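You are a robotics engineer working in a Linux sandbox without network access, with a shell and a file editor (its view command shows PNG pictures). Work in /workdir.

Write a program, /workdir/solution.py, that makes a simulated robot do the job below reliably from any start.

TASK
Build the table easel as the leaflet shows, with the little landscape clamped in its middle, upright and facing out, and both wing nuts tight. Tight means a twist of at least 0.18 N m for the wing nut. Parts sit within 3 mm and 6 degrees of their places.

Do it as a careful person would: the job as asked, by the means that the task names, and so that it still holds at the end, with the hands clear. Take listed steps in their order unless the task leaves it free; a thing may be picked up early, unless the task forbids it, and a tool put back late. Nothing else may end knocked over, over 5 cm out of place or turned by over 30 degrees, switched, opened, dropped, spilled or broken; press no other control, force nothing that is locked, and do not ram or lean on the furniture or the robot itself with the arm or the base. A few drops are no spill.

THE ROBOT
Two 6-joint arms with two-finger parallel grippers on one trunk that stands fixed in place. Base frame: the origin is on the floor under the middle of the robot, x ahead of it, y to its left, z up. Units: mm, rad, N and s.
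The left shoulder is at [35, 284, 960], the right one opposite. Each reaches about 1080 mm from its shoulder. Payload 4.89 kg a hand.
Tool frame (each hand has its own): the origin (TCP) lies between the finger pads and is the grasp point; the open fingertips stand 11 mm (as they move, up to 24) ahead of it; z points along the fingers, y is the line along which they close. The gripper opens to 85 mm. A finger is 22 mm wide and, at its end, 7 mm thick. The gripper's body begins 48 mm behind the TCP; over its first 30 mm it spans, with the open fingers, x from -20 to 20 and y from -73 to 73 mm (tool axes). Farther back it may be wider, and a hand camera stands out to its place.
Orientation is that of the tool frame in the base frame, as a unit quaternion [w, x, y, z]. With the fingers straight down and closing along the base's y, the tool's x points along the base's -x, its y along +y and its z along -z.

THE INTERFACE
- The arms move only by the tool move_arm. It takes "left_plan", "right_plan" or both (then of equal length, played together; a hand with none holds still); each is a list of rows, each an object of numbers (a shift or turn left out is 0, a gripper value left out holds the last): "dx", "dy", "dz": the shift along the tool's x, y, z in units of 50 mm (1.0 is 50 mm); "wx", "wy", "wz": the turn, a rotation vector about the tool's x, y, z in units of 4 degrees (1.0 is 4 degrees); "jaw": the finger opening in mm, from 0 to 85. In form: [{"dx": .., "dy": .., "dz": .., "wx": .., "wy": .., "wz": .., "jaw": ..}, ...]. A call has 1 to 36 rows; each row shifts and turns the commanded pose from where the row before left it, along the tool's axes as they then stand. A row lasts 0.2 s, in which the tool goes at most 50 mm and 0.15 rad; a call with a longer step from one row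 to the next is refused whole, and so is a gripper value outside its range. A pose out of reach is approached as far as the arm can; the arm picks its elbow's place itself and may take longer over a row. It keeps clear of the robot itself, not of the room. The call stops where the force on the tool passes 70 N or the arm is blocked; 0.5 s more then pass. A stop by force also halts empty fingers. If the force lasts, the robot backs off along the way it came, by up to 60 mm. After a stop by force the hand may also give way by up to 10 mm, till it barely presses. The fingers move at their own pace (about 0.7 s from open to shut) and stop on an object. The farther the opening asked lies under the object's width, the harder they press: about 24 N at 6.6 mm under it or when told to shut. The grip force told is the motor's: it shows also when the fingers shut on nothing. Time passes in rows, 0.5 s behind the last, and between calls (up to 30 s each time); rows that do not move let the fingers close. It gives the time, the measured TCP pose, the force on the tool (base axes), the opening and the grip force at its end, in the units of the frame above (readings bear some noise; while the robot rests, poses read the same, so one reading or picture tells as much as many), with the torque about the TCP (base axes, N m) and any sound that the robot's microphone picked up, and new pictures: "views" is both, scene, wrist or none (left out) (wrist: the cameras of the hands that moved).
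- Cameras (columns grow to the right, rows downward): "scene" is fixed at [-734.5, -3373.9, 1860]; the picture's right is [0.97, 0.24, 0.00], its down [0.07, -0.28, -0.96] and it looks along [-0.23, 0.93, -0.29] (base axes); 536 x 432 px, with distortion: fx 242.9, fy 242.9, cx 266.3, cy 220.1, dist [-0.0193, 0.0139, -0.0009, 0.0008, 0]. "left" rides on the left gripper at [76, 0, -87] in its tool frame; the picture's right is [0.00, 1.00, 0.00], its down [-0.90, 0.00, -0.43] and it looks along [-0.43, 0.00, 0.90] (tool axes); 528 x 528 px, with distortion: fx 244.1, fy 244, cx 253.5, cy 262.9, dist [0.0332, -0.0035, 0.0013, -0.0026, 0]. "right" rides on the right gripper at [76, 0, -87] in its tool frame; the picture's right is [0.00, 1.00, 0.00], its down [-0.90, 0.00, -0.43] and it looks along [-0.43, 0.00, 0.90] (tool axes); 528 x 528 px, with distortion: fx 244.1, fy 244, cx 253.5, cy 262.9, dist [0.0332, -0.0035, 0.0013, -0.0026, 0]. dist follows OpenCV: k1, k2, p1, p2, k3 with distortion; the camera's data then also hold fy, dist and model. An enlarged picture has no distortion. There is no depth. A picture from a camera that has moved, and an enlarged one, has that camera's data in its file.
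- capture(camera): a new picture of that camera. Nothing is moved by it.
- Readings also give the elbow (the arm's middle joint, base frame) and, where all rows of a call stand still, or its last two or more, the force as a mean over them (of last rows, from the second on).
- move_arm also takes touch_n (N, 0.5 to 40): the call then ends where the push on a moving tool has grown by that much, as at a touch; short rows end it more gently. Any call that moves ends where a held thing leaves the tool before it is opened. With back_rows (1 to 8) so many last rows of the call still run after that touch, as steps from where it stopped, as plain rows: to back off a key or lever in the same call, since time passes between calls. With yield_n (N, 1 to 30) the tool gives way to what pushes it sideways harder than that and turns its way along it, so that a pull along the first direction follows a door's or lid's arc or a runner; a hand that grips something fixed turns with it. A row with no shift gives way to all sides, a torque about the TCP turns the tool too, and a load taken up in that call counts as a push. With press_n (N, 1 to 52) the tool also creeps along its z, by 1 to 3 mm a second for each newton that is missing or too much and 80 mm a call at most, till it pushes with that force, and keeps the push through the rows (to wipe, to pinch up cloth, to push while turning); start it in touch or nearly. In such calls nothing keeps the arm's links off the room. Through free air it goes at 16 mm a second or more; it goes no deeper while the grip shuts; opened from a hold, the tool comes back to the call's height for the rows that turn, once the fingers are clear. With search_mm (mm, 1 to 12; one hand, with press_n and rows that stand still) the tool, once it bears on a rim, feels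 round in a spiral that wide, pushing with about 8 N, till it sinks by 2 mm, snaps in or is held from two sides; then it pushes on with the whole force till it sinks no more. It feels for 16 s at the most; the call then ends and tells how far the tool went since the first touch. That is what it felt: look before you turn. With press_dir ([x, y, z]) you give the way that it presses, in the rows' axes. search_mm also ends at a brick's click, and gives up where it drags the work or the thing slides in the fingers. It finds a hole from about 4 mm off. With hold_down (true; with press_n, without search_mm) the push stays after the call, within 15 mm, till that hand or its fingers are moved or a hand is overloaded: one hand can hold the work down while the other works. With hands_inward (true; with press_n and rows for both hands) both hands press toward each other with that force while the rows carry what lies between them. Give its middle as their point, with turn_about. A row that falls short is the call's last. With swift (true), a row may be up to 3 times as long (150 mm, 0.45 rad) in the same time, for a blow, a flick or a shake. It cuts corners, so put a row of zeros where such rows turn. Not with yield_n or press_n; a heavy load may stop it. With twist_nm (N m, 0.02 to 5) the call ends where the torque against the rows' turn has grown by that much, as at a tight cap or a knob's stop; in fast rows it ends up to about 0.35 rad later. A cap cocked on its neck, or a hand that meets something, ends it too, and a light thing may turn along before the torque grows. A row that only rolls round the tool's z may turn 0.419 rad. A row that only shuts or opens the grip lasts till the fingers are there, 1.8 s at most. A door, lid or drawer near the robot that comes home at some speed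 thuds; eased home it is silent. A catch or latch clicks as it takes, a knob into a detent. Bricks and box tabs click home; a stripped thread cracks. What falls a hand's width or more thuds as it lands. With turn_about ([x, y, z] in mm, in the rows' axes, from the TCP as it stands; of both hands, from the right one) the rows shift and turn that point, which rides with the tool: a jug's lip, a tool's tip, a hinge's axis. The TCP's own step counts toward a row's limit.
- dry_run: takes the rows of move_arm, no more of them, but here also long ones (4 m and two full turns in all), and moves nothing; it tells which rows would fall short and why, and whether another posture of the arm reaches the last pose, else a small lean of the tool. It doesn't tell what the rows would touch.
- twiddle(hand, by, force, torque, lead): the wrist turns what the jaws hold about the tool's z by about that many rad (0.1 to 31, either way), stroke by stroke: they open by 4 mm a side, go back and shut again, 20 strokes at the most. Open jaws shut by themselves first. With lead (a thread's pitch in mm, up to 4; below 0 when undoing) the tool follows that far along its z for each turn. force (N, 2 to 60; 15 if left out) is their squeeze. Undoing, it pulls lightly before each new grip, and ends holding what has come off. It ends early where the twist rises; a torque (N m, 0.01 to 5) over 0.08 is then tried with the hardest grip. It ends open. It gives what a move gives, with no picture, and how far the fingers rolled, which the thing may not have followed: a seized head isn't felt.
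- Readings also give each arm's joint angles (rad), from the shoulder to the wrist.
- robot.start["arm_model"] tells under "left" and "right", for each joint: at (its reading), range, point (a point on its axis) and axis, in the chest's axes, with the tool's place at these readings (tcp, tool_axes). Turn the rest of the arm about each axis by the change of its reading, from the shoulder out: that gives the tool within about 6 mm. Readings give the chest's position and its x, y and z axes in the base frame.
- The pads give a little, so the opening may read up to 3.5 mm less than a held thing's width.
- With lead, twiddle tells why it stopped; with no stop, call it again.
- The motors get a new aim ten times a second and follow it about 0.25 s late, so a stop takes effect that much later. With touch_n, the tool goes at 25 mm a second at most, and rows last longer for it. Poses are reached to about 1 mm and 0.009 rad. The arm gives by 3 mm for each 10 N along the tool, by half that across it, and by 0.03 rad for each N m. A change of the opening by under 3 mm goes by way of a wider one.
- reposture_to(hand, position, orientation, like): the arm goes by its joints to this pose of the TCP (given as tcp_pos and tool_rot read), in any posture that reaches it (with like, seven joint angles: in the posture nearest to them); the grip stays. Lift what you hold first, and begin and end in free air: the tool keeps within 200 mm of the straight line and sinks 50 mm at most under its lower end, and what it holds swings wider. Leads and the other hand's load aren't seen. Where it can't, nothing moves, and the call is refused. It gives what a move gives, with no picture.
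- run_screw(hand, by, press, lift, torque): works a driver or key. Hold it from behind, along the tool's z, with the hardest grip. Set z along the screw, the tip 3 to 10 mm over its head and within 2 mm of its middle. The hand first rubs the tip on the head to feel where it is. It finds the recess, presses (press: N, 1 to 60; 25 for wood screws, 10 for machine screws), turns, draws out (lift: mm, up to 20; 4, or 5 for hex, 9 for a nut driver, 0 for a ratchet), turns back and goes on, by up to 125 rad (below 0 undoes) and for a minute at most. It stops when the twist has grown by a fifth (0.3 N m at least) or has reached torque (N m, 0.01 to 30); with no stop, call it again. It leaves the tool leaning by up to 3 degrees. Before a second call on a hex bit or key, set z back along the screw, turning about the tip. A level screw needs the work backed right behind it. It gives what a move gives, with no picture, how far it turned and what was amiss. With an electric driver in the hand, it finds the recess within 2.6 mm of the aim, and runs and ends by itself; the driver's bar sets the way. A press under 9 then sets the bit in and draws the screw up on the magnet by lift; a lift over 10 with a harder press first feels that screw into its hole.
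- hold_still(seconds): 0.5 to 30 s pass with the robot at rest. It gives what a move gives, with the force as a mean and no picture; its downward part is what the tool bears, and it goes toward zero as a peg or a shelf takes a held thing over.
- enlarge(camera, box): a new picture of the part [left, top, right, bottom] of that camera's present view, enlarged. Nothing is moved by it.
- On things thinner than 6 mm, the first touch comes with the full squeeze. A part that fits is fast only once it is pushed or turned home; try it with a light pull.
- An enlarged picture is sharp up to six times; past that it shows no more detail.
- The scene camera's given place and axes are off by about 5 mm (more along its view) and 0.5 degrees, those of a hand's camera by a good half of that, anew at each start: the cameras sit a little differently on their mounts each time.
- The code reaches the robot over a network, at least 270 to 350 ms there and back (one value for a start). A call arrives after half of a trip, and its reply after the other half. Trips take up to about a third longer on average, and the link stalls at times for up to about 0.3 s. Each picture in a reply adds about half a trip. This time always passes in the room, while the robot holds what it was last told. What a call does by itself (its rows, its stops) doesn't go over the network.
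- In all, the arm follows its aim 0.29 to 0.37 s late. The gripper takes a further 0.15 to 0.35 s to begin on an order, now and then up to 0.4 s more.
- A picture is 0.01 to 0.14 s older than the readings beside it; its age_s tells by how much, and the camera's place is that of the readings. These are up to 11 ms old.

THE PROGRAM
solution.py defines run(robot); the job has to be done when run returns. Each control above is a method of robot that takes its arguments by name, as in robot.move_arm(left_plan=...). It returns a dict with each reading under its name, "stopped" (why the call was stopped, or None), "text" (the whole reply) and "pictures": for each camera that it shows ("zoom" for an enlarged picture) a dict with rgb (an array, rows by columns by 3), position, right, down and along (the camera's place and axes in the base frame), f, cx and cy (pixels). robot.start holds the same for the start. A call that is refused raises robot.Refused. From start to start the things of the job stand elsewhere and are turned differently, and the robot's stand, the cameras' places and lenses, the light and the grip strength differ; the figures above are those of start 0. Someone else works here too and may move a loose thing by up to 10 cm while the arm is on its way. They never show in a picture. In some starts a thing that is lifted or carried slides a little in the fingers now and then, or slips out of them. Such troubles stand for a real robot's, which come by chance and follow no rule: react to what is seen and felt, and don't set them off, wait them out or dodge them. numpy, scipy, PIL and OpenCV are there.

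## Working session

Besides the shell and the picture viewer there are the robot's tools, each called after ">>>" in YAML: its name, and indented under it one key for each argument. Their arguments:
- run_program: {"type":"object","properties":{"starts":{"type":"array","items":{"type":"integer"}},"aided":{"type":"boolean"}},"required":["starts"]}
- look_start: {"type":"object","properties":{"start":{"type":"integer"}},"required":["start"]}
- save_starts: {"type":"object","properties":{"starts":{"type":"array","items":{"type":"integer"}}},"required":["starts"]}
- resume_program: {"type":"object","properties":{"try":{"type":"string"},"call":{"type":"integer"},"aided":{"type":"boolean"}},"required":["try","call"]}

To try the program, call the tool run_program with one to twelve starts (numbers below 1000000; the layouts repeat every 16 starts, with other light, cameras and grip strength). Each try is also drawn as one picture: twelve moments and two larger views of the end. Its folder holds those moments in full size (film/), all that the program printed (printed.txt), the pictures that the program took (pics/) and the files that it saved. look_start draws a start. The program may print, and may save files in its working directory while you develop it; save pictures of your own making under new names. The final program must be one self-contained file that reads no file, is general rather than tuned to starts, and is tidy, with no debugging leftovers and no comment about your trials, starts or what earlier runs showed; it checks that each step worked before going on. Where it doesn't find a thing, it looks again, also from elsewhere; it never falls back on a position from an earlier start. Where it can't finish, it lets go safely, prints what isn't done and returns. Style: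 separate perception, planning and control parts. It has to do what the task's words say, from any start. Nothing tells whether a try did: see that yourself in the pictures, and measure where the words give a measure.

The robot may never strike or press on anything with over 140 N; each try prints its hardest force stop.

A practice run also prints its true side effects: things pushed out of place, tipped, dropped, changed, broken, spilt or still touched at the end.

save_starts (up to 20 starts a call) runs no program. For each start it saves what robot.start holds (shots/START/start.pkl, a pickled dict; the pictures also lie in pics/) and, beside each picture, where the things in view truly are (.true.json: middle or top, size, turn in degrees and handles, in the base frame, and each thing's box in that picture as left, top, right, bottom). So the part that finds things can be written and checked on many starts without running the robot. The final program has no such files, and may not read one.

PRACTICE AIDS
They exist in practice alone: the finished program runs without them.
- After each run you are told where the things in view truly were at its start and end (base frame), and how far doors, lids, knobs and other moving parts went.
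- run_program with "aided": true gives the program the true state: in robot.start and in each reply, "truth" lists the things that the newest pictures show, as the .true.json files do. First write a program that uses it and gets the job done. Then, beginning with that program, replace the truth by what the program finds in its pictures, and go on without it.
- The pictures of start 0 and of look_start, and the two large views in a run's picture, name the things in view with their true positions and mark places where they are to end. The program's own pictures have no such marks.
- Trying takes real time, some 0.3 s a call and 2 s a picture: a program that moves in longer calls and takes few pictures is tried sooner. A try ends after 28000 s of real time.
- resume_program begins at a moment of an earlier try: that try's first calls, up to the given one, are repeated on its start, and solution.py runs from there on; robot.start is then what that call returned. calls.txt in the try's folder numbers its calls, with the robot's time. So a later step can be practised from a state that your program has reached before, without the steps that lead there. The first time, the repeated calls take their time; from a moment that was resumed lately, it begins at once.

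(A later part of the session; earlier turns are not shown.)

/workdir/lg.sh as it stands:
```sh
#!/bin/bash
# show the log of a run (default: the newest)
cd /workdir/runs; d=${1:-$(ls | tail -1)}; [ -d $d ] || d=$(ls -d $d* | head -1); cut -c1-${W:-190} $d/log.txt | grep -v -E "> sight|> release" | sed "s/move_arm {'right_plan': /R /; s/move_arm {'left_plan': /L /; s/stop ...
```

```bash
cd /workdir && W=200 ./lg.sh 033_start10 | grep -A48 "> mount canvas" | grep -v EXTRA | head -60; W=200 ./lg.sh 033_start10 | grep "put\|< find"
```

```text
> mount canvas
< next_carry cpu 3 canvas left cost 4.3 slant 15 open 32 RELAY [697. 198.4 720.4]
> approach canvas
 #144 t413 R 35} tcp [345.9 -421.3 1396.6] F [-0.1 0.1 -0.7] T [-1. 1. -2.] gap 12.1 
 #145 t422 L 34} [32.0] tcp [885.1 -27.5 899.1] F [0.1 -0.1 -0.1] T [-1. 1. -3.] gap 31.9 
 fit canvas moved [0.6 -0.1 -0. 0. 0. -0.1] agree 0.61 vs truth [-0.4 -0.3 0.3] yaw 0.2 tilt 0.0/0
> grasp canvas
 #147 t424 L 1} tcp [886.4 -28.4 890.1] F [0. -0.2 -0.3] T [4. 2. 0.] gap 31.9 
 #148 t426 L 9, touch_n: 5.0} tcp [894.5 -35.9 857.8] F [0.5 0.1 -0.4] T [4. 0. -1.] gap 31.9 
 #149 t428 L 1} [0.0] tcp [894.6 -35.8 857.8] F [-0.6 -0.1 -0.6] T [-5. 7. 0.] gap 16.1 
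 #150 t431 L 6} tcp [894.2 -35.3 895.3] F [-0.3 0.3 -0.7] T [-2. 2. -1.] gap 16.1 
> set_down
 #151 t435 L 16} tcp [663.4 226.8 890.6] F [0.3 -0.6 -1.4] T [8. 3. 0.] gap 16.1 
 fit canvas moved [-0.5 0.3 -0.3 0. 0.1 -0. ] agree 0.83 vs truth [-1.6 0. 0.7] yaw 0.1 tilt 0.4/0
 #153 t438 L 7, touch_n: 3.0} tcp [663.6 227.9 856.8] F [0.9 -0.6 -1. ] T [3. -1. -3.] gap 16.1 
 #154 t441 L 13, touch_n: 2.5} tcp [663. 226.4 852. ] F [0.7 0.2 0.6] T [3. 4. 1.] gap 16.1 row9: TOUCH 
 #155 t443 L 1} [32.0] tcp [663. 226.5 852. ] F [-0.5 -0.2 -0.8] T [-1. -2. 1.] gap 32.1 
 #156 t445 L 6} tcp [654. 234.3 895.1] F [0.4 -0.7 -0.2] T [-2. 0. 0.] gap 32.1 
 fit canvas moved [-0.1 0.1 -0. 0. 0. -0.3] agree 0.61 vs truth [-0.1 0.5 0.3] yaw -0.3 tilt 0.0/0
< next_carry cpu 1 canvas left cost 0.4 slant 0 open 32 
> approach canvas
 #158 t449 L 5} [32.0] tcp [695.8 197.8 893.9] F [1.1 -0.1 -0.1] T [1. 2. 0.] gap 32.1 
 fit canvas moved [-0.5 -0.1 -0. 0. 0. 0. ] agree 0.38 vs truth [-0.5 0.8 0.3] yaw -0.2 tilt 0.0/0
> relocate canvas
 #160 t452 L 5} tcp [714. 187.8 965.5] F [-0.6 0.1 1. ] T [2. -2. -2.] gap 32.1 
 #162 t460 L 29} tcp [736.9 133.4 941.4] F [0.1 0. -0.4] T [-1. 1. -3.] gap 32.1 
 fit canvas moved [0. 0. -0. -0. 0. 0.] agree 0.07 vs truth [-17. -175.8 77.2] yaw 5.5 tilt 0.1/0
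 fit canvas moved [0.6 -0.9 0. 0. 0. -2.4] agree 0.93 vs truth [0. 1.6 0.3] yaw 0.1 tilt 0.0/0
 fit canvas moved [-0.8 -1.9 0. 0. 0. -1.6] agree 0.27 vs truth [21.8 -96.2 0.3] yaw -4.1 tilt 0.0/0
 fit canvas moved [-1.4 -5.3 0. 0. 0. 3.1] agree 0.33 vs truth [67.8 -48.8 0.3] yaw -24.4 tilt 0.0/0
 fit canvas moved [-0.6 0.9 0. 0. 0. -2.4] agree 0.93 vs truth [0. 1.6 0.3] yaw 0.1 tilt 0.0/0
 fit canvas moved [0.8 1.9 0. 0. 0. -1.6] agree 0.27 vs truth [21.8 -96.2 0.3] yaw -4.1 tilt 0.0/0
 fit canvas moved [1.4 5.3 0. 0. 0. 3.1] agree 0.33 vs truth [67.8 -48.8 0.3] yaw -24.4 tilt 0.0/0
 fit canvas moved [1. -0.4 0. 0. 0. -2.6] agree 0.82 vs truth [0.5 -0.5 6.3] yaw -0.1 tilt 0.0/0
 fit canvas moved [0. 2.5 0. 0. 0. -1.6] agree 0.31 vs truth [21.6 -95.2 6.3] yaw -4.1 tilt 0.0/0
 fit canvas moved [-2.4 -7.2 0. 0. 0. 2.3] agree 0.24 vs truth [67.5 -49. 6.3] yaw -25.2 tilt 0.0/0
 fit canvas moved [3.2 1.9 0. 0. 0. -1.7] agree 0.27 vs truth [-85.1 -53.3 6.3] yaw -81.7 tilt 0.0/0
 fit canvas moved [-1. 0.4 0. 0. 0. -2.6] agree 0.82 vs truth [0.5 -0.5 6.3] yaw -0.1 tilt 0.0/0
 fit canvas moved [-0. -2.5 0. 0. 0. -1.6] agree 0.30 vs truth [21.6 -95.2 6.3] yaw -4.1 tilt 0.0/0
 fit canvas moved [2.4 7.2 0. 0. 0. 2.3] agree 0.23 vs truth [67.5 -49. 6.3] yaw -25.2 tilt 0.0/0
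 fit canvas moved [-3.2 -1.9 0. 0. 0. -1.7] agree 0.27 vs truth [-85.1 -53.3 6.3] yaw -81.7 tilt 0.0/0
 fit canvas moved [0.1 -2.3 0. 0. 0. -4.1] agree 0.34 vs truth [21.3 -92.7 20.3] yaw -4.1 tilt 0.0/0
 fit canvas moved [2.5 -0.7 0. 0. 0. -2.7] agree 0.41 vs truth [0.9 -2.5 20.3] yaw -0.2 tilt 0.0/0
 fit canvas moved [2.7 -0.4 0. 0. 0. -1.2] agree 0.31 vs truth [-83.5 -52.3 20.3] yaw -78.7 tilt 0.0/0
 fit canvas moved [-2.6 -5. 0. 0. 0. 0.9] agree 0.37 vs truth [-17.9 41.2 20.3] yaw 13.4 tilt 0.0/0
 fit canvas moved [-0.1 2.3 0. 0. 0. -4.1] agree 0.34 vs truth [21.3 -92.7 20.3] yaw -4.1 tilt 0.0/0
< find_base cpu 9 
 put canvas [929.2 -61.9 791.3] yaw -38 lean 0
 put leaflet [905.7 210.9 852.9] yaw -42 lean 0
 put ledge [554. -93.6 735.7] yaw 140 lean 0
 put clamp [811.5 -141.8 732.7] yaw -45 lean 0
 put rail [775.8 -248.2 727.6] yaw 115 lean 0
 put upright [540.8 119.1 727.4] yaw 134 lean 90
 put upright [541.1 221.9 727.4] yaw 139 lean 90
 put nut [655.6 -246.1 730.1] yaw 66 lean 0
 put nut [834.8 -64.1 730.1] yaw 95 lean 0
< find cpu 49 []
```

```bash
cd /workdir && W=190 ./lg.sh 033_start3 | grep -B22 -A75 "ledge slipped" | grep -v "EXTRA\|vs truth \[[-0-9]\{3,\}" | grep -v "fit ledge moved.*agree 0.[0-4]" | head -90
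```

```text
 fit upright moved [-0. -0.1 0.1 0.3 -0. 0. ] agree 0.89 vs truth [0.5 0.5 0.3] yaw -0.1 tilt 0.3/0
 fit upright moved [-0. -0. 0.5 0.2 0. 0. ] agree 0.85 vs truth [0.3 0.5 0.7] yaw -0.1 tilt 0.2/0
 fit upright moved [-0.1 -0. 0.7 0.1 0. 0. ] agree 0.84 vs truth [0.1 0.4 0.9] yaw -0.1 tilt 0.1/0
 OFF upright [0. 0.1 0.1]
 truth base [539.0, -509.0, 741.0] yaw 94.0 tilt 0 foot 720.0
 truth upright [543.0, -564.0, 859.0] yaw -86.0 tilt 0 foot 726.0
 truth upright [535.0, -454.0, 859.0] yaw -86.0 tilt 0 foot 726.0
STATE 73
> mount ledge
< next_carry cpu 3 ledge right cost 10.1 slant 20 open 67 RELAY [434.6 -326.4 719.8]
> approach ledge
 #74 t251 R 23} [67.0] tcp [336.9 -510.2 789.1] F [-0.4 -0.1 0. ] T [2. -1. -4.] gap 66.6 
 fit ledge moved [0.2 1. 0. 0. 0. 0.1] agree 0.92 vs truth [0.6 -0.2 0.1] yaw 0.2 tilt 0.0/0
> grasp ledge
 #76 t253 R 1} tcp [337.4 -507.9 781.3] F [0.3 -0.3 -0.4] T [-2. 3. 2.] gap 66.6 
 #77 t256 R 9, touch_n: 5.0} tcp [341.7 -498.1 747.1] F [0.4 0.5 -0.7] T [2. 0. -1.] gap 66.6 
 #78 t258 R 1} [0.0] tcp [341.4 -498.2 747.3] F [0.1 0.2 -0.1] T [0. -4. 4.] gap 52.6 
 #79 t261 R 6} tcp [341.3 -497.1 787.4] F [0.8 -0.5 -1.9] T [1. 2. 3.] gap 52.6 
> set_down
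 #80 t265 R 36} tcp [341.7 -497.5 931.1] F [-0.2 0. -0.5] T [0. -1. 1.] gap 0.0 row8: the held thing left the tool; the commanded pose 
PRINT the ledge slipped out of the fingers
 truth ledge [343.0, -491.0, 735.0] yaw -100.0 tilt 0 foot 720.0
> recover
 #82 t268 R 1} [67.0] tcp [341.5 -497.2 931. ] F [-0.5 -0.3 0.5] T [-2. 1. 3.] gap 66.9 
> relocate ledge
 #83 t271 R 6} tcp [341.8 -510. 961.2] F [-0.2 0.1 0.5] T [2. 2. 0.] gap 66.9 
 #85 t279 R 33} tcp [343. -568.4 937.1] F [0.2 0.5 0. ] T [1. 4. 2.] gap 66.9 
 fit ledge moved [0.1 -2.1 0. 0. 0. 0.1] agree 0.95 vs truth [0. -0.3 0.1] yaw 0.1 tilt 0.0/0
 fit ledge moved [0. -2.1 0. 0. 0. -0.1] agree 0.86 vs truth [0.1 -0.2 -0.4] yaw 0.1 tilt 180.0/0
< next_carry cpu 4 ledge right cost 10.0 slant 20 open 67 RELAY [434.6 -326.4 719.8]
> approach ledge
 #87 t316 R 34} [67.0] tcp [339.2 -510.9 788.1] F [0.5 0.3 0.1] T [2. 2. 2.] gap 66.9 
 fit ledge moved [0.3 0.6 0.2 0. 0. 0.1] agree 0.92 vs truth [0.5 -0.7 0.2] yaw 0.2 tilt 0.0/0
> grasp ledge
 #89 t318 R 1} tcp [340.5 -508.9 779.7] F [-1. -0.2 -1.1] T [1. 0. 1.] gap 66.9 
 #90 t321 R 9, touch_n: 5.0} tcp [343. -496.4 747.5] F [0. -1. 0.2] T [-2. 2. 4.] gap 66.9 
 #91 t323 R 1} [0.0] tcp [342.7 -496.5 747.6] F [0.3 0. -0.2] T [5. -2. -1.] gap 52.7 
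 #92 t325 R 5} tcp [343.6 -496.4 787.9] F [0.1 -0.8 -1.5] T [2. -2. -2.] gap 52.7 
> set_down
 #93 t336 R 36} tcp [437.9 -324.8 992.3] F [-0.6 -0.8 -1.2] T [-2. -3. 0.] gap 52.7 
 #94 t338 R 8} tcp [439.7 -326.3 786.2] F [-1. 0.2 -2.6] T [0. -2. 1.] gap 52.7 
 fit ledge moved [-0.3 0.4 -0.4 -0.1 -0. 0. ] agree 0.93 vs truth [-0.3 0.8 -0.3] yaw 0.4 tilt 0.3/0
 #96 t342 R 7, touch_n: 3.0} tcp [439.5 -326.2 753.9] F [-0.2 -0.1 -1.6] T [-3. -4. 0.] gap 52.7 
 #97 t344 R 14, touch_n: 2.5} tcp [439. -325. 747.7] F [0. 0.3 0. ] T [4. -22. 10.] gap 52.7 row8: TOUCH 
 #98 t346 R 1} [67.0] tcp [438.9 -325. 747.7] F [0. 0.4 0.3] T [-3. -1. 0.] gap 67.2 
```

```bash
cd /workdir && ls && wc -l src/*.py && cat mk.sh lg.sh && ls dev runs | head -150
```

```text
__pycache__
data
dev
lg.sh
mk.sh
pics
runs
shots
solution.py
src
start0
truth_tab.py
   175 src/a_geometry.py
   203 src/b_kit.py
   259 src/c_vision.py
   207 src/d_detect.py
   268 src/d_scene.py
   286 src/e_planning.py
   327 src/f_grips.py
   198 src/g_control.py
   277 src/h_looking.py
    96 src/i_nuts.py
   267 src/j_job.py
  2563 total
#!/bin/bash
# usage: mk.sh '{cfg json}'  -> dev build;  mk.sh final
cd /workdir
if [ "$1" = final ]; then cat src/*.py > solution.py; else echo "${1:-{\}}" > dev/cfg.json; cat src/*.py dev/hook.py > solution.py; fi
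python3 -m pyflakes solution.py 2>/dev/null | head; python3 -m py_compile solution.py
#!/bin/bash
# show the log of a run (default: the newest)
cd /workdir/runs; d=${1:-$(ls | tail -1)}; [ -d $d ] || d=$(ls -d $d* | head -1); cut -c1-${W:-190} $d/log.txt | grep -v -E "> sight|> release" | sed "s/move_arm {'right_plan': /R /; s/move_arm {'left_plan': /L /; s/stopped in row \([0-9]*\) (\(right\|left\) hand)/row\1/; s/  */ /g; s/\[ /[/g; s/'//g"
dev:
base.py
c1.py
c2.py
cfg.json
d1.py
d2.py
d3.py
d4.py
d5.py
d6.py
e1.py
e2.py
e3.py
e4.py
e5.py
e6.py
e7.py
e8.py
e9.py
hook.py
kin0.py
lib.py
m1.py
m2.py
m2lib.py
m3.py
m4.py
measure.py
mont.py
n1.py
n2.py
ortho_dbg.py
p1.py
p2.py
p3.py
p4.py
p5.py
p6.py
r1.py
r2.py
r3.py
r4.py
r5.py
shapes_dev.py
smoke.py
t1.py
t2.py
v1.py
w1.py
w2.py
x.py

runs:
002_start1
003_start0
004_start0
005_start0
006_start0
007_start1
007_start2
008_start0
008_start10
008_start11
008_start12
008_start13
008_start3
008_start4
008_start5
008_start6
008_start7
008_start8
008_start9
009_start0
010_start0
011_start0
012_start0
013_start0
014_start0
015_start0
016_start0
017_start0
017_start1
017_start2
017_start4
018_start2
019_start2
020_start0
020_start11
020_start5
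020_start8
021_start1
021_start12
021_start5
021_start8
022_start12
022_start14
022_start15
022_start2
023_start12
023_start14
023_start15
023_start2
024_start12
024_start14
024_start15
024_start2
025_start0
025_start15
025_start4
025_start8
026_start0
026_start1
026_start10
026_start11
026_start13
026_start3
026_start4
026_start5
026_start6
026_start7
026_start8
026_start9
027_start11
028_start8
029_start8
030_start8
031_start1
031_start10
031_start11
031_start3
032_start0
032_start14
032_start2
032_start7
033_start10
033_start3
033_start6
033_start8
```

```bash
cd /workdir && cat src/a_geometry.py src/b_kit.py
```

```text
import collections
import functools
import itertools
import math

import cv2
import numpy as np
from numpy.linalg import inv
from scipy import ndimage
from scipy.spatial import ConvexHull, cKDTree
from scipy.spatial.transform import Rotation

# ======================================================================================
# Geometry. Poses are 4 x 4 matrices, lengths are in mm, angles in degrees unless noted.
# ======================================================================================

UP = np.array([0.0, 0.0, 1.0])
DEG = math.pi / 180


def shift(x=0.0, y=0.0, z=0.0):
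    pose = np.eye(4)
    pose[:3, 3] = x, y, z
    return pose


def raised(pose, height):
    return shift(z=height) @ pose


def twist_pose(twist):
    """Pose from a shift (mm) and a rotation vector (rad)."""
    pose = shift(*twist[:3])
    pose[:3, :3] = cv2.Rodrigues(np.asarray(twist[3:], float))[0]
    return pose


def pose_twist(pose):
    return np.r_[pose[:3, 3], Rotation.from_matrix(pose[:3, :3]).as_rotvec()]


def turn(axis, degrees):
    twist = np.zeros(6)
    twist[3 + "xyz".index(axis)] = degrees * DEG
    return twist_pose(twist)


def apply(pose, points):
    return np.asarray(points, float) @ pose[:3, :3].T + pose[:3, 3]


def pose_from_axes(axes, origin):
    """Pose with these (slightly rounded) x, y and z axes."""
    u, _, vt = np.linalg.svd(np.array(axes, float).T)
    pose = shift(*origin)
    pose[:3, :3] = u @ vt
    return pose


def unit(v):
    return v / np.maximum(np.linalg.norm(v, axis=-1, keepdims=True), 1e-9)


def heading(pose):
    return math.atan2(pose[1, 0], pose[0, 0]) / DEG


def lean(pose):
    """Angle between the pose's z axis and the vertical."""
    return math.acos(np.clip(pose[2, 2], -1, 1)) / DEG


def pose_slant(tool):
    """Angle between the fingers and straight down."""
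    return 180 - lean(tool)


def first(pair):
    return pair[0]


def gap_between(a, b):
    """Distance and angle between two poses."""
    twist = pose_twist(inv(a) @ b)
    return np.linalg.norm(twist[:3]), np.linalg.norm(twist[3:]) / DEG


def box_corners(xs, ys, zs):
    return np.array(list(itertools.product(xs, ys, zs)), float)


def circle(centre, radius, count=16):
    a = (np.arange(count) + 0.5) * 2 * math.pi / count
    return np.c_[np.cos(a), np.sin(a), 0 * a] * radius + centre


class Solid:
    """A convex body, as the planes n . x + d <= 0."""

    def __init__(self, corners):
        self.corners = np.asarray(corners, float)
        self.planes = np.unique(ConvexHull(self.corners).equations.round(6), axis=0)

    def clearance(self, points):
        """A lower bound of each point's distance; below zero inside."""
        return (points @ self.planes[:, :3].T + self.planes[:, 3]).max(axis=-1)

    def hides(self, points, eye, margin):
        """Which lines of sight pass through the body, grown by the margin."""
        at_point = points @ self.planes[:, :3].T + self.planes[:, 3] - margin
        at_eye = self.planes[:, :3] @ eye + self.planes[:, 3] - margin
        with np.errstate(divide="ignore", invalid="ignore"):
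            crossing = at_point / (at_point - at_eye)
        enter = np.where(at_point > 0, np.where(at_eye > 0, 2.0, crossing), 0.0).max(axis=1)
        leave = np.where((at_point <= 0) & (at_eye > 0), crossing, 1.0).min(axis=1)
        return enter < leave


class Shape:
    """A thing's convex solids, and the edges and round outlines that show in pictures."""

    def __init__(self, spacing=3.0):
        self.spacing = spacing
        self.solids, self.rods = [], []
        self.points, self.tangents = np.zeros((0, 3)), np.zeros((0, 3))
        self.weights = np.zeros(0)
        self.corners = self.low = self.high = None

    def solid(self, corners):
        self.solids.append(Solid(corners))
        self.corners = np.vstack([solid.corners for solid in self.solids])
        self.low, self.high = self.corners.min(axis=0), self.corners.max(axis=0)

    def line(self, a, b, weight=1.0, spacing=None):
        a, b = np.array(a, float), np.array(b, float)
        count = max(1, round(np.linalg.norm(b - a) / (spacing or self.spacing)))
        along = (np.arange(count)[:, None] + 1) / (count + 1)
        self.points = np.vstack([self.points, a + along * (b - a)])
        self.tangents = np.vstack([self.tangents, np.tile(unit(b - a), (count, 1))])
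        self.weights = np.r_[self.weights, np.full(count, weight)]

    def loop(self, corners, weight=1.0, spacing=None):
        for a, b in zip(corners, np.roll(corners, -1, axis=0)):
            self.line(a, b, weight, spacing)

    def tube(self, first, second, weight=1.0):
        """The edges of a prism or frustum between two like polygons."""
        self.loop(first, weight)
        self.loop(second, weight)
        for a, b in zip(first, second):
            self.line(a, b, weight)

    def rod(self, a, b, radius, count):
        """The outline of a cylinder, which depends on where it is seen from."""
        a, b = np.array(a, float), np.array(b, float)
        along = (np.arange(count)[:, None] + 0.5) / count
        self.rods.append((a + along * (b - a), unit(b - a), radius))

    def outline(self, eye):
        """Edge points, tangents and weights that the shape itself leaves in view."""
        points, tangents, weights = [self.points], [self.tangents], [self.weights]
        for centres, axis, radius in self.rods:
            side = unit(np.cross(axis, centres - eye)) * radius
            points += [centres + side, centres - side]
            tangents.append(np.tile(axis, (2 * len(centres), 1)))
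            weights.append(np.ones(2 * len(centres)))
        points, tangents, weights = map(np.concatenate, (points, tangents, weights))
        seen = ~self.hides(points, eye, -0.3)
        return points[seen], tangents[seen], weights[seen]

    def hides(self, points, eye, margin):
        hidden = np.zeros(len(points), bool)
        for solid in self.solids:
            hidden |= solid.hides(points, eye, margin)
        return hidden


# ======================================================================================
# The kit. Each part's frame has x along its length, y to the easel's back, z up and its
# origin under its middle. Seats are the parts' places in the frame of the base.
# ======================================================================================

POST_X = 55.0            # mortises, holes and studs lie this far from the middle
BASE_TOP = 42.0
MORTISE_FLOOR = 6.0
SHOULDER = 245.0         # heights along an upright, from its foot
STUD_TIP = 267.0
PIN_TOP = 55.5
LEDGE_HOLE_Y, LEDGE_TOP, GROOVE_FLOOR = 8.5, 30.0, 16.0
LIP = (-26.4, -19.8)
CLAMP_HOLE_Y, CLAMP_GROOVE, CLAMP_TOP = 10.5, 7.0, 24.0
CANVAS_Y, CANVAS_TOP = -19.6, 130.0
HOLDER_FLOOR, HOLDER_TOP = 6.0, 20.0
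RAIL_TOP = 14.0
HUB = 15.0
WINGSPAN = 39.0
THREAD_PITCH = 1.0


def rectangle(x, y, z, length, width):
    return np.array([[x + i * length / 2, y + j * width / 2, z] for i, j in ((-1, -1), (1, -1), (1, 1), (-1, 1))])


def section(profile, x):
    return np.array([[x, y, z] for y, z in profile], float)


def block_shape(length, width, height, spacing=3.0):
    shape = Shape(spacing)
    low, high = rectangle(0, 0, 0.3, length, width), rectangle(0, 0, height, length, width)
    shape.tube(low, high)
    shape.solid(np.vstack([low, high]))
    return shape


def base_shape():
    shape = Shape()
    profile = [(-89.8, 1.0), (-89.8, 16.2), (-35.6, 41.6), (35.6, 41.6), (89.8, 16.2), (89.8, 1.0)]
    for side in (-1, 1):
        inner, outer = section(profile, side * 78.3), section(profile, side * 103.9)
        shape.solid(np.vstack([inner, outer]))
        shape.loop(inner)
        shape.loop(outer)
        for corner in (0, 1, 4, 5):
            shape.line(inner[corner], outer[corner])
        shape.loop(rectangle(side * POST_X, 0, BASE_TOP, 20.6, 14.5), spacing=1.5)
        for z in (1.0, BASE_TOP):
            shape.line((-78, side * 20, z), (78, side * 20, z))
    shape.solid(box_corners((-78.3, 78.3), (-20, 20), (1.0, BASE_TOP)))
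    return shape


def upright_shape():
    shape = Shape(4.0)
    foot, neck = rectangle(0, 0, 0, 20, 13.9), rectangle(0, 0, SHOULDER - 8.2, 20, 13.9)
    top = rectangle(0, 0, SHOULDER - 0.2, 14.5, 8.7)
    shape.loop(foot, spacing=1.2)
    shape.loop(top, spacing=1.2)
    for low, middle, high in zip(foot, neck, top):
        shape.line(low, middle)
        shape.line(middle, high, spacing=1.2)
    shape.solid(np.vstack([foot, neck, top]))
    shape.rod((0, 0, SHOULDER + 1), (0, 0, STUD_TIP - 1.5), 2.85, 14)
    shape.loop(circle((0, 0, STUD_TIP - 0.3), 2.4, 12))
    shape.solid(np.vstack([circle((0, 0, z), 2.7, 8) for z in (SHOULDER, STUD_TIP - 0.5)]))
    for side in (-1, 1):
        shape.rod((side * 10.5, 0, PIN_TOP - 3), (side * 15, 0, PIN_TOP - 3), 2.95, 5)
    return shape


def grooved_shape(length, height, groove, floor, hole_y):
    """A bar with two holes and a groove, which opens upward if its floor is the higher half's."""
    shape = Shape()
    rim, back = (height, 0.5) if floor > height / 2 else (0.5, height)
    front, rear = groove
    profile = [(-26.4, back), (-26.4, rim), (front, rim), (front, floor),
               (rear, floor), (rear, rim), (26.4, rim), (26.4, back)]
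    ends = (-length / 2, length / 2)
    shape.tube(section(profile, ends[0]), section(profile, ends[1]))
    for ys, z in (((-26.4, front), rim), ((-26.4, 26.4), floor), ((rear, 26.4), rim)):
        shape.solid(box_corners(ends, ys, (back, z)))
    for side, z in itertools.product((-1, 1), (0.5, height)):
        shape.loop(rectangle(side * POST_X, hole_y, z, 21.4, 15.0), spacing=1.5)
    return shape


def rail_shape():
    shape = block_shape(149.7, 23.8, RAIL_TOP)
    for side, z in itertools.product((-1, 1), (0.3, RAIL_TOP)):
        shape.loop(circle((side * POST_X, 0, z), 4.2))
    return shape


def stud_shape():
    """What shows of an upright above the rail, about the point where it comes out."""
    shape, tip = Shape(), STUD_TIP - SHOULDER - RAIL_TOP
    shape.rod((0, 0, 0.5), (0, 0, tip - 1.5), 2.9, 10)
    shape.loop(circle((0, 0, tip), 1.95, 24))
    shape.loop(circle((0, 0, tip - 1.0), 2.9, 24), 0.6)
    shape.solid(np.vstack([circle((0, 0, z), 1.9, 8) for z in (0.0, tip - 0.5)]))
    return shape


def nut_shape():
    shape = Shape(1.5)
    shape.solid(np.vstack([circle((0, 0, z), 7.45) for z in (0.5, 10.8)]))
    shape.rod((0, 0, 1), (0, 0, 10), 7.45, 5)
    for z, radius, count in ((0.7, 7.45, 20), (10.8, 7.2, 20), (10.8, 3.45, 12)):
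        shape.loop(circle((0, 0, z), radius, count))
    wing = [(7.2, 4.2), (12.0, 5.7), (19.4, 13.0), (17.6, 18.9), (12.1, 18.9), (4.9, 10.8)]
    for side in (-1, 1):
        faces = [np.array([[side * x, y, z] for x, z in wing]) for y in (-1.6, 1.6)]
        shape.solid(np.vstack(faces))
        for face, k in itertools.product(faces, range(5)):
            shape.line(face[k], face[k + 1])
        for k in (2, 3, 4):
            shape.line(faces[0][k], faces[1][k])
    return shape


def holder_shape():
    shape = Shape()
    for side in (-1, 1):
        low, high = (rectangle(0, side * 17.5, z, 90, 17) for z in (0.5, HOLDER_TOP))
        shape.tube(low, high)
        shape.solid(np.vstack([low, high]))
    return shape


def leaflet_shape():
    shape = Shape(8.0)
    profile = [(-96, 0), (0, 265), (96, 0)]
    left, right = section(profile, -210), section(profile, 210)
    shape.solid(np.vstack([left, right]))
    shape.loop([left[0], right[0], right[1], left[1]])
    return shape


SHAPES = {
    "base": base_shape(),
    "upright": upright_shape(),
    "ledge": grooved_shape(199.8, LEDGE_TOP, (LIP[1], -2.4), GROOVE_FLOOR, LEDGE_HOLE_Y),
    "canvas": block_shape(179.4, 15.9, CANVAS_TOP - 0.5),
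    "clamp": grooved_shape(149.8, CLAMP_TOP, (-18.5, 0.3), CLAMP_GROOVE, CLAMP_HOLE_Y),
    "rail": rail_shape(),
    "stud": stud_shape(),
    "nut": nut_shape(),
    "holder": holder_shape(),
    "leaflet": leaflet_shape(),
}

LEDGE_Z = MORTISE_FLOOR + PIN_TOP
CANVAS_Z = LEDGE_Z + GROOVE_FLOOR
RAIL_Z = MORTISE_FLOOR + SHOULDER
STUD_Z = MORTISE_FLOOR + STUD_TIP
SEATS = {
    "upright": [shift(side * POST_X, 0, MORTISE_FLOOR) for side in (-1, 1)],
    "ledge": [shift(0, -LEDGE_HOLE_Y, LEDGE_Z)],
    "canvas": [shift(0, CANVAS_Y, CANVAS_Z)],
    "clamp": [shift(0, -CLAMP_HOLE_Y, CANVAS_Z + CANVAS_TOP - CLAMP_GROOVE)],
    "rail": [shift(0, 0, RAIL_Z)],
    "nut": [shift(side * POST_X, 0, RAIL_Z + RAIL_TOP) for side in (-1, 1)],
}


def resting(kind, turned):
    """The pose in which a part, turned so, rests on the table about a point under its middle."""
    corners = apply(turned, SHAPES[kind].corners)
    return shift(*-(corners.min(axis=0) + corners.max(axis=0))[:2] / 2, -corners[:, 2].min()) @ turned


def bar_rests(kind, rolls):
    """A bar rolled over by these angles, and standing on either end."""
    return [resting(kind, turned) for turned in [turn("x", roll) for roll in rolls] + [turn("y", 90), turn("y", -90)]]


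# How each thing may rest on the table: as it should, and toppled.
RESTS = {kind: [np.eye(4)] for kind in SHAPES}
RESTS["upright"] = [shift(0, SHOULDER / 2, 7) @ turn("x", 90)]
RESTS["canvas"] += [shift(z=HOLDER_FLOOR), shift(z=HOLDER_TOP)]
TOPPLED = collections.defaultdict(list, {
    "ledge": bar_rests("ledge", (180, 90, -90)),
    "clamp": bar_rests("clamp", (180, 90, -90)),
    "rail": bar_rests("rail", (90,)),
    "nut": [resting("nut", turn("x", tilt) @ turn("z", roll)) for tilt, roll in ((90, 16.5), (90, -16.5), (126, 0))],
})
ONE_SIDED = ("upright", "ledge", "canvas", "clamp")


def nearest_rest(kind, pose):
    return max(RESTS[kind] + TOPPLED[kind], key=lambda rest: rest[2, :3] @ pose[2, :3])


def settled(kind, pose, table=0.0):
    """The pose in which a part comes to rest on the table when it is let go in this one."""
    rest = nearest_rest(kind, pose)
    frame = pose @ inv(rest)
    return shift(*frame[:2, 3], table) @ turn("z", heading(frame)) @ rest
```

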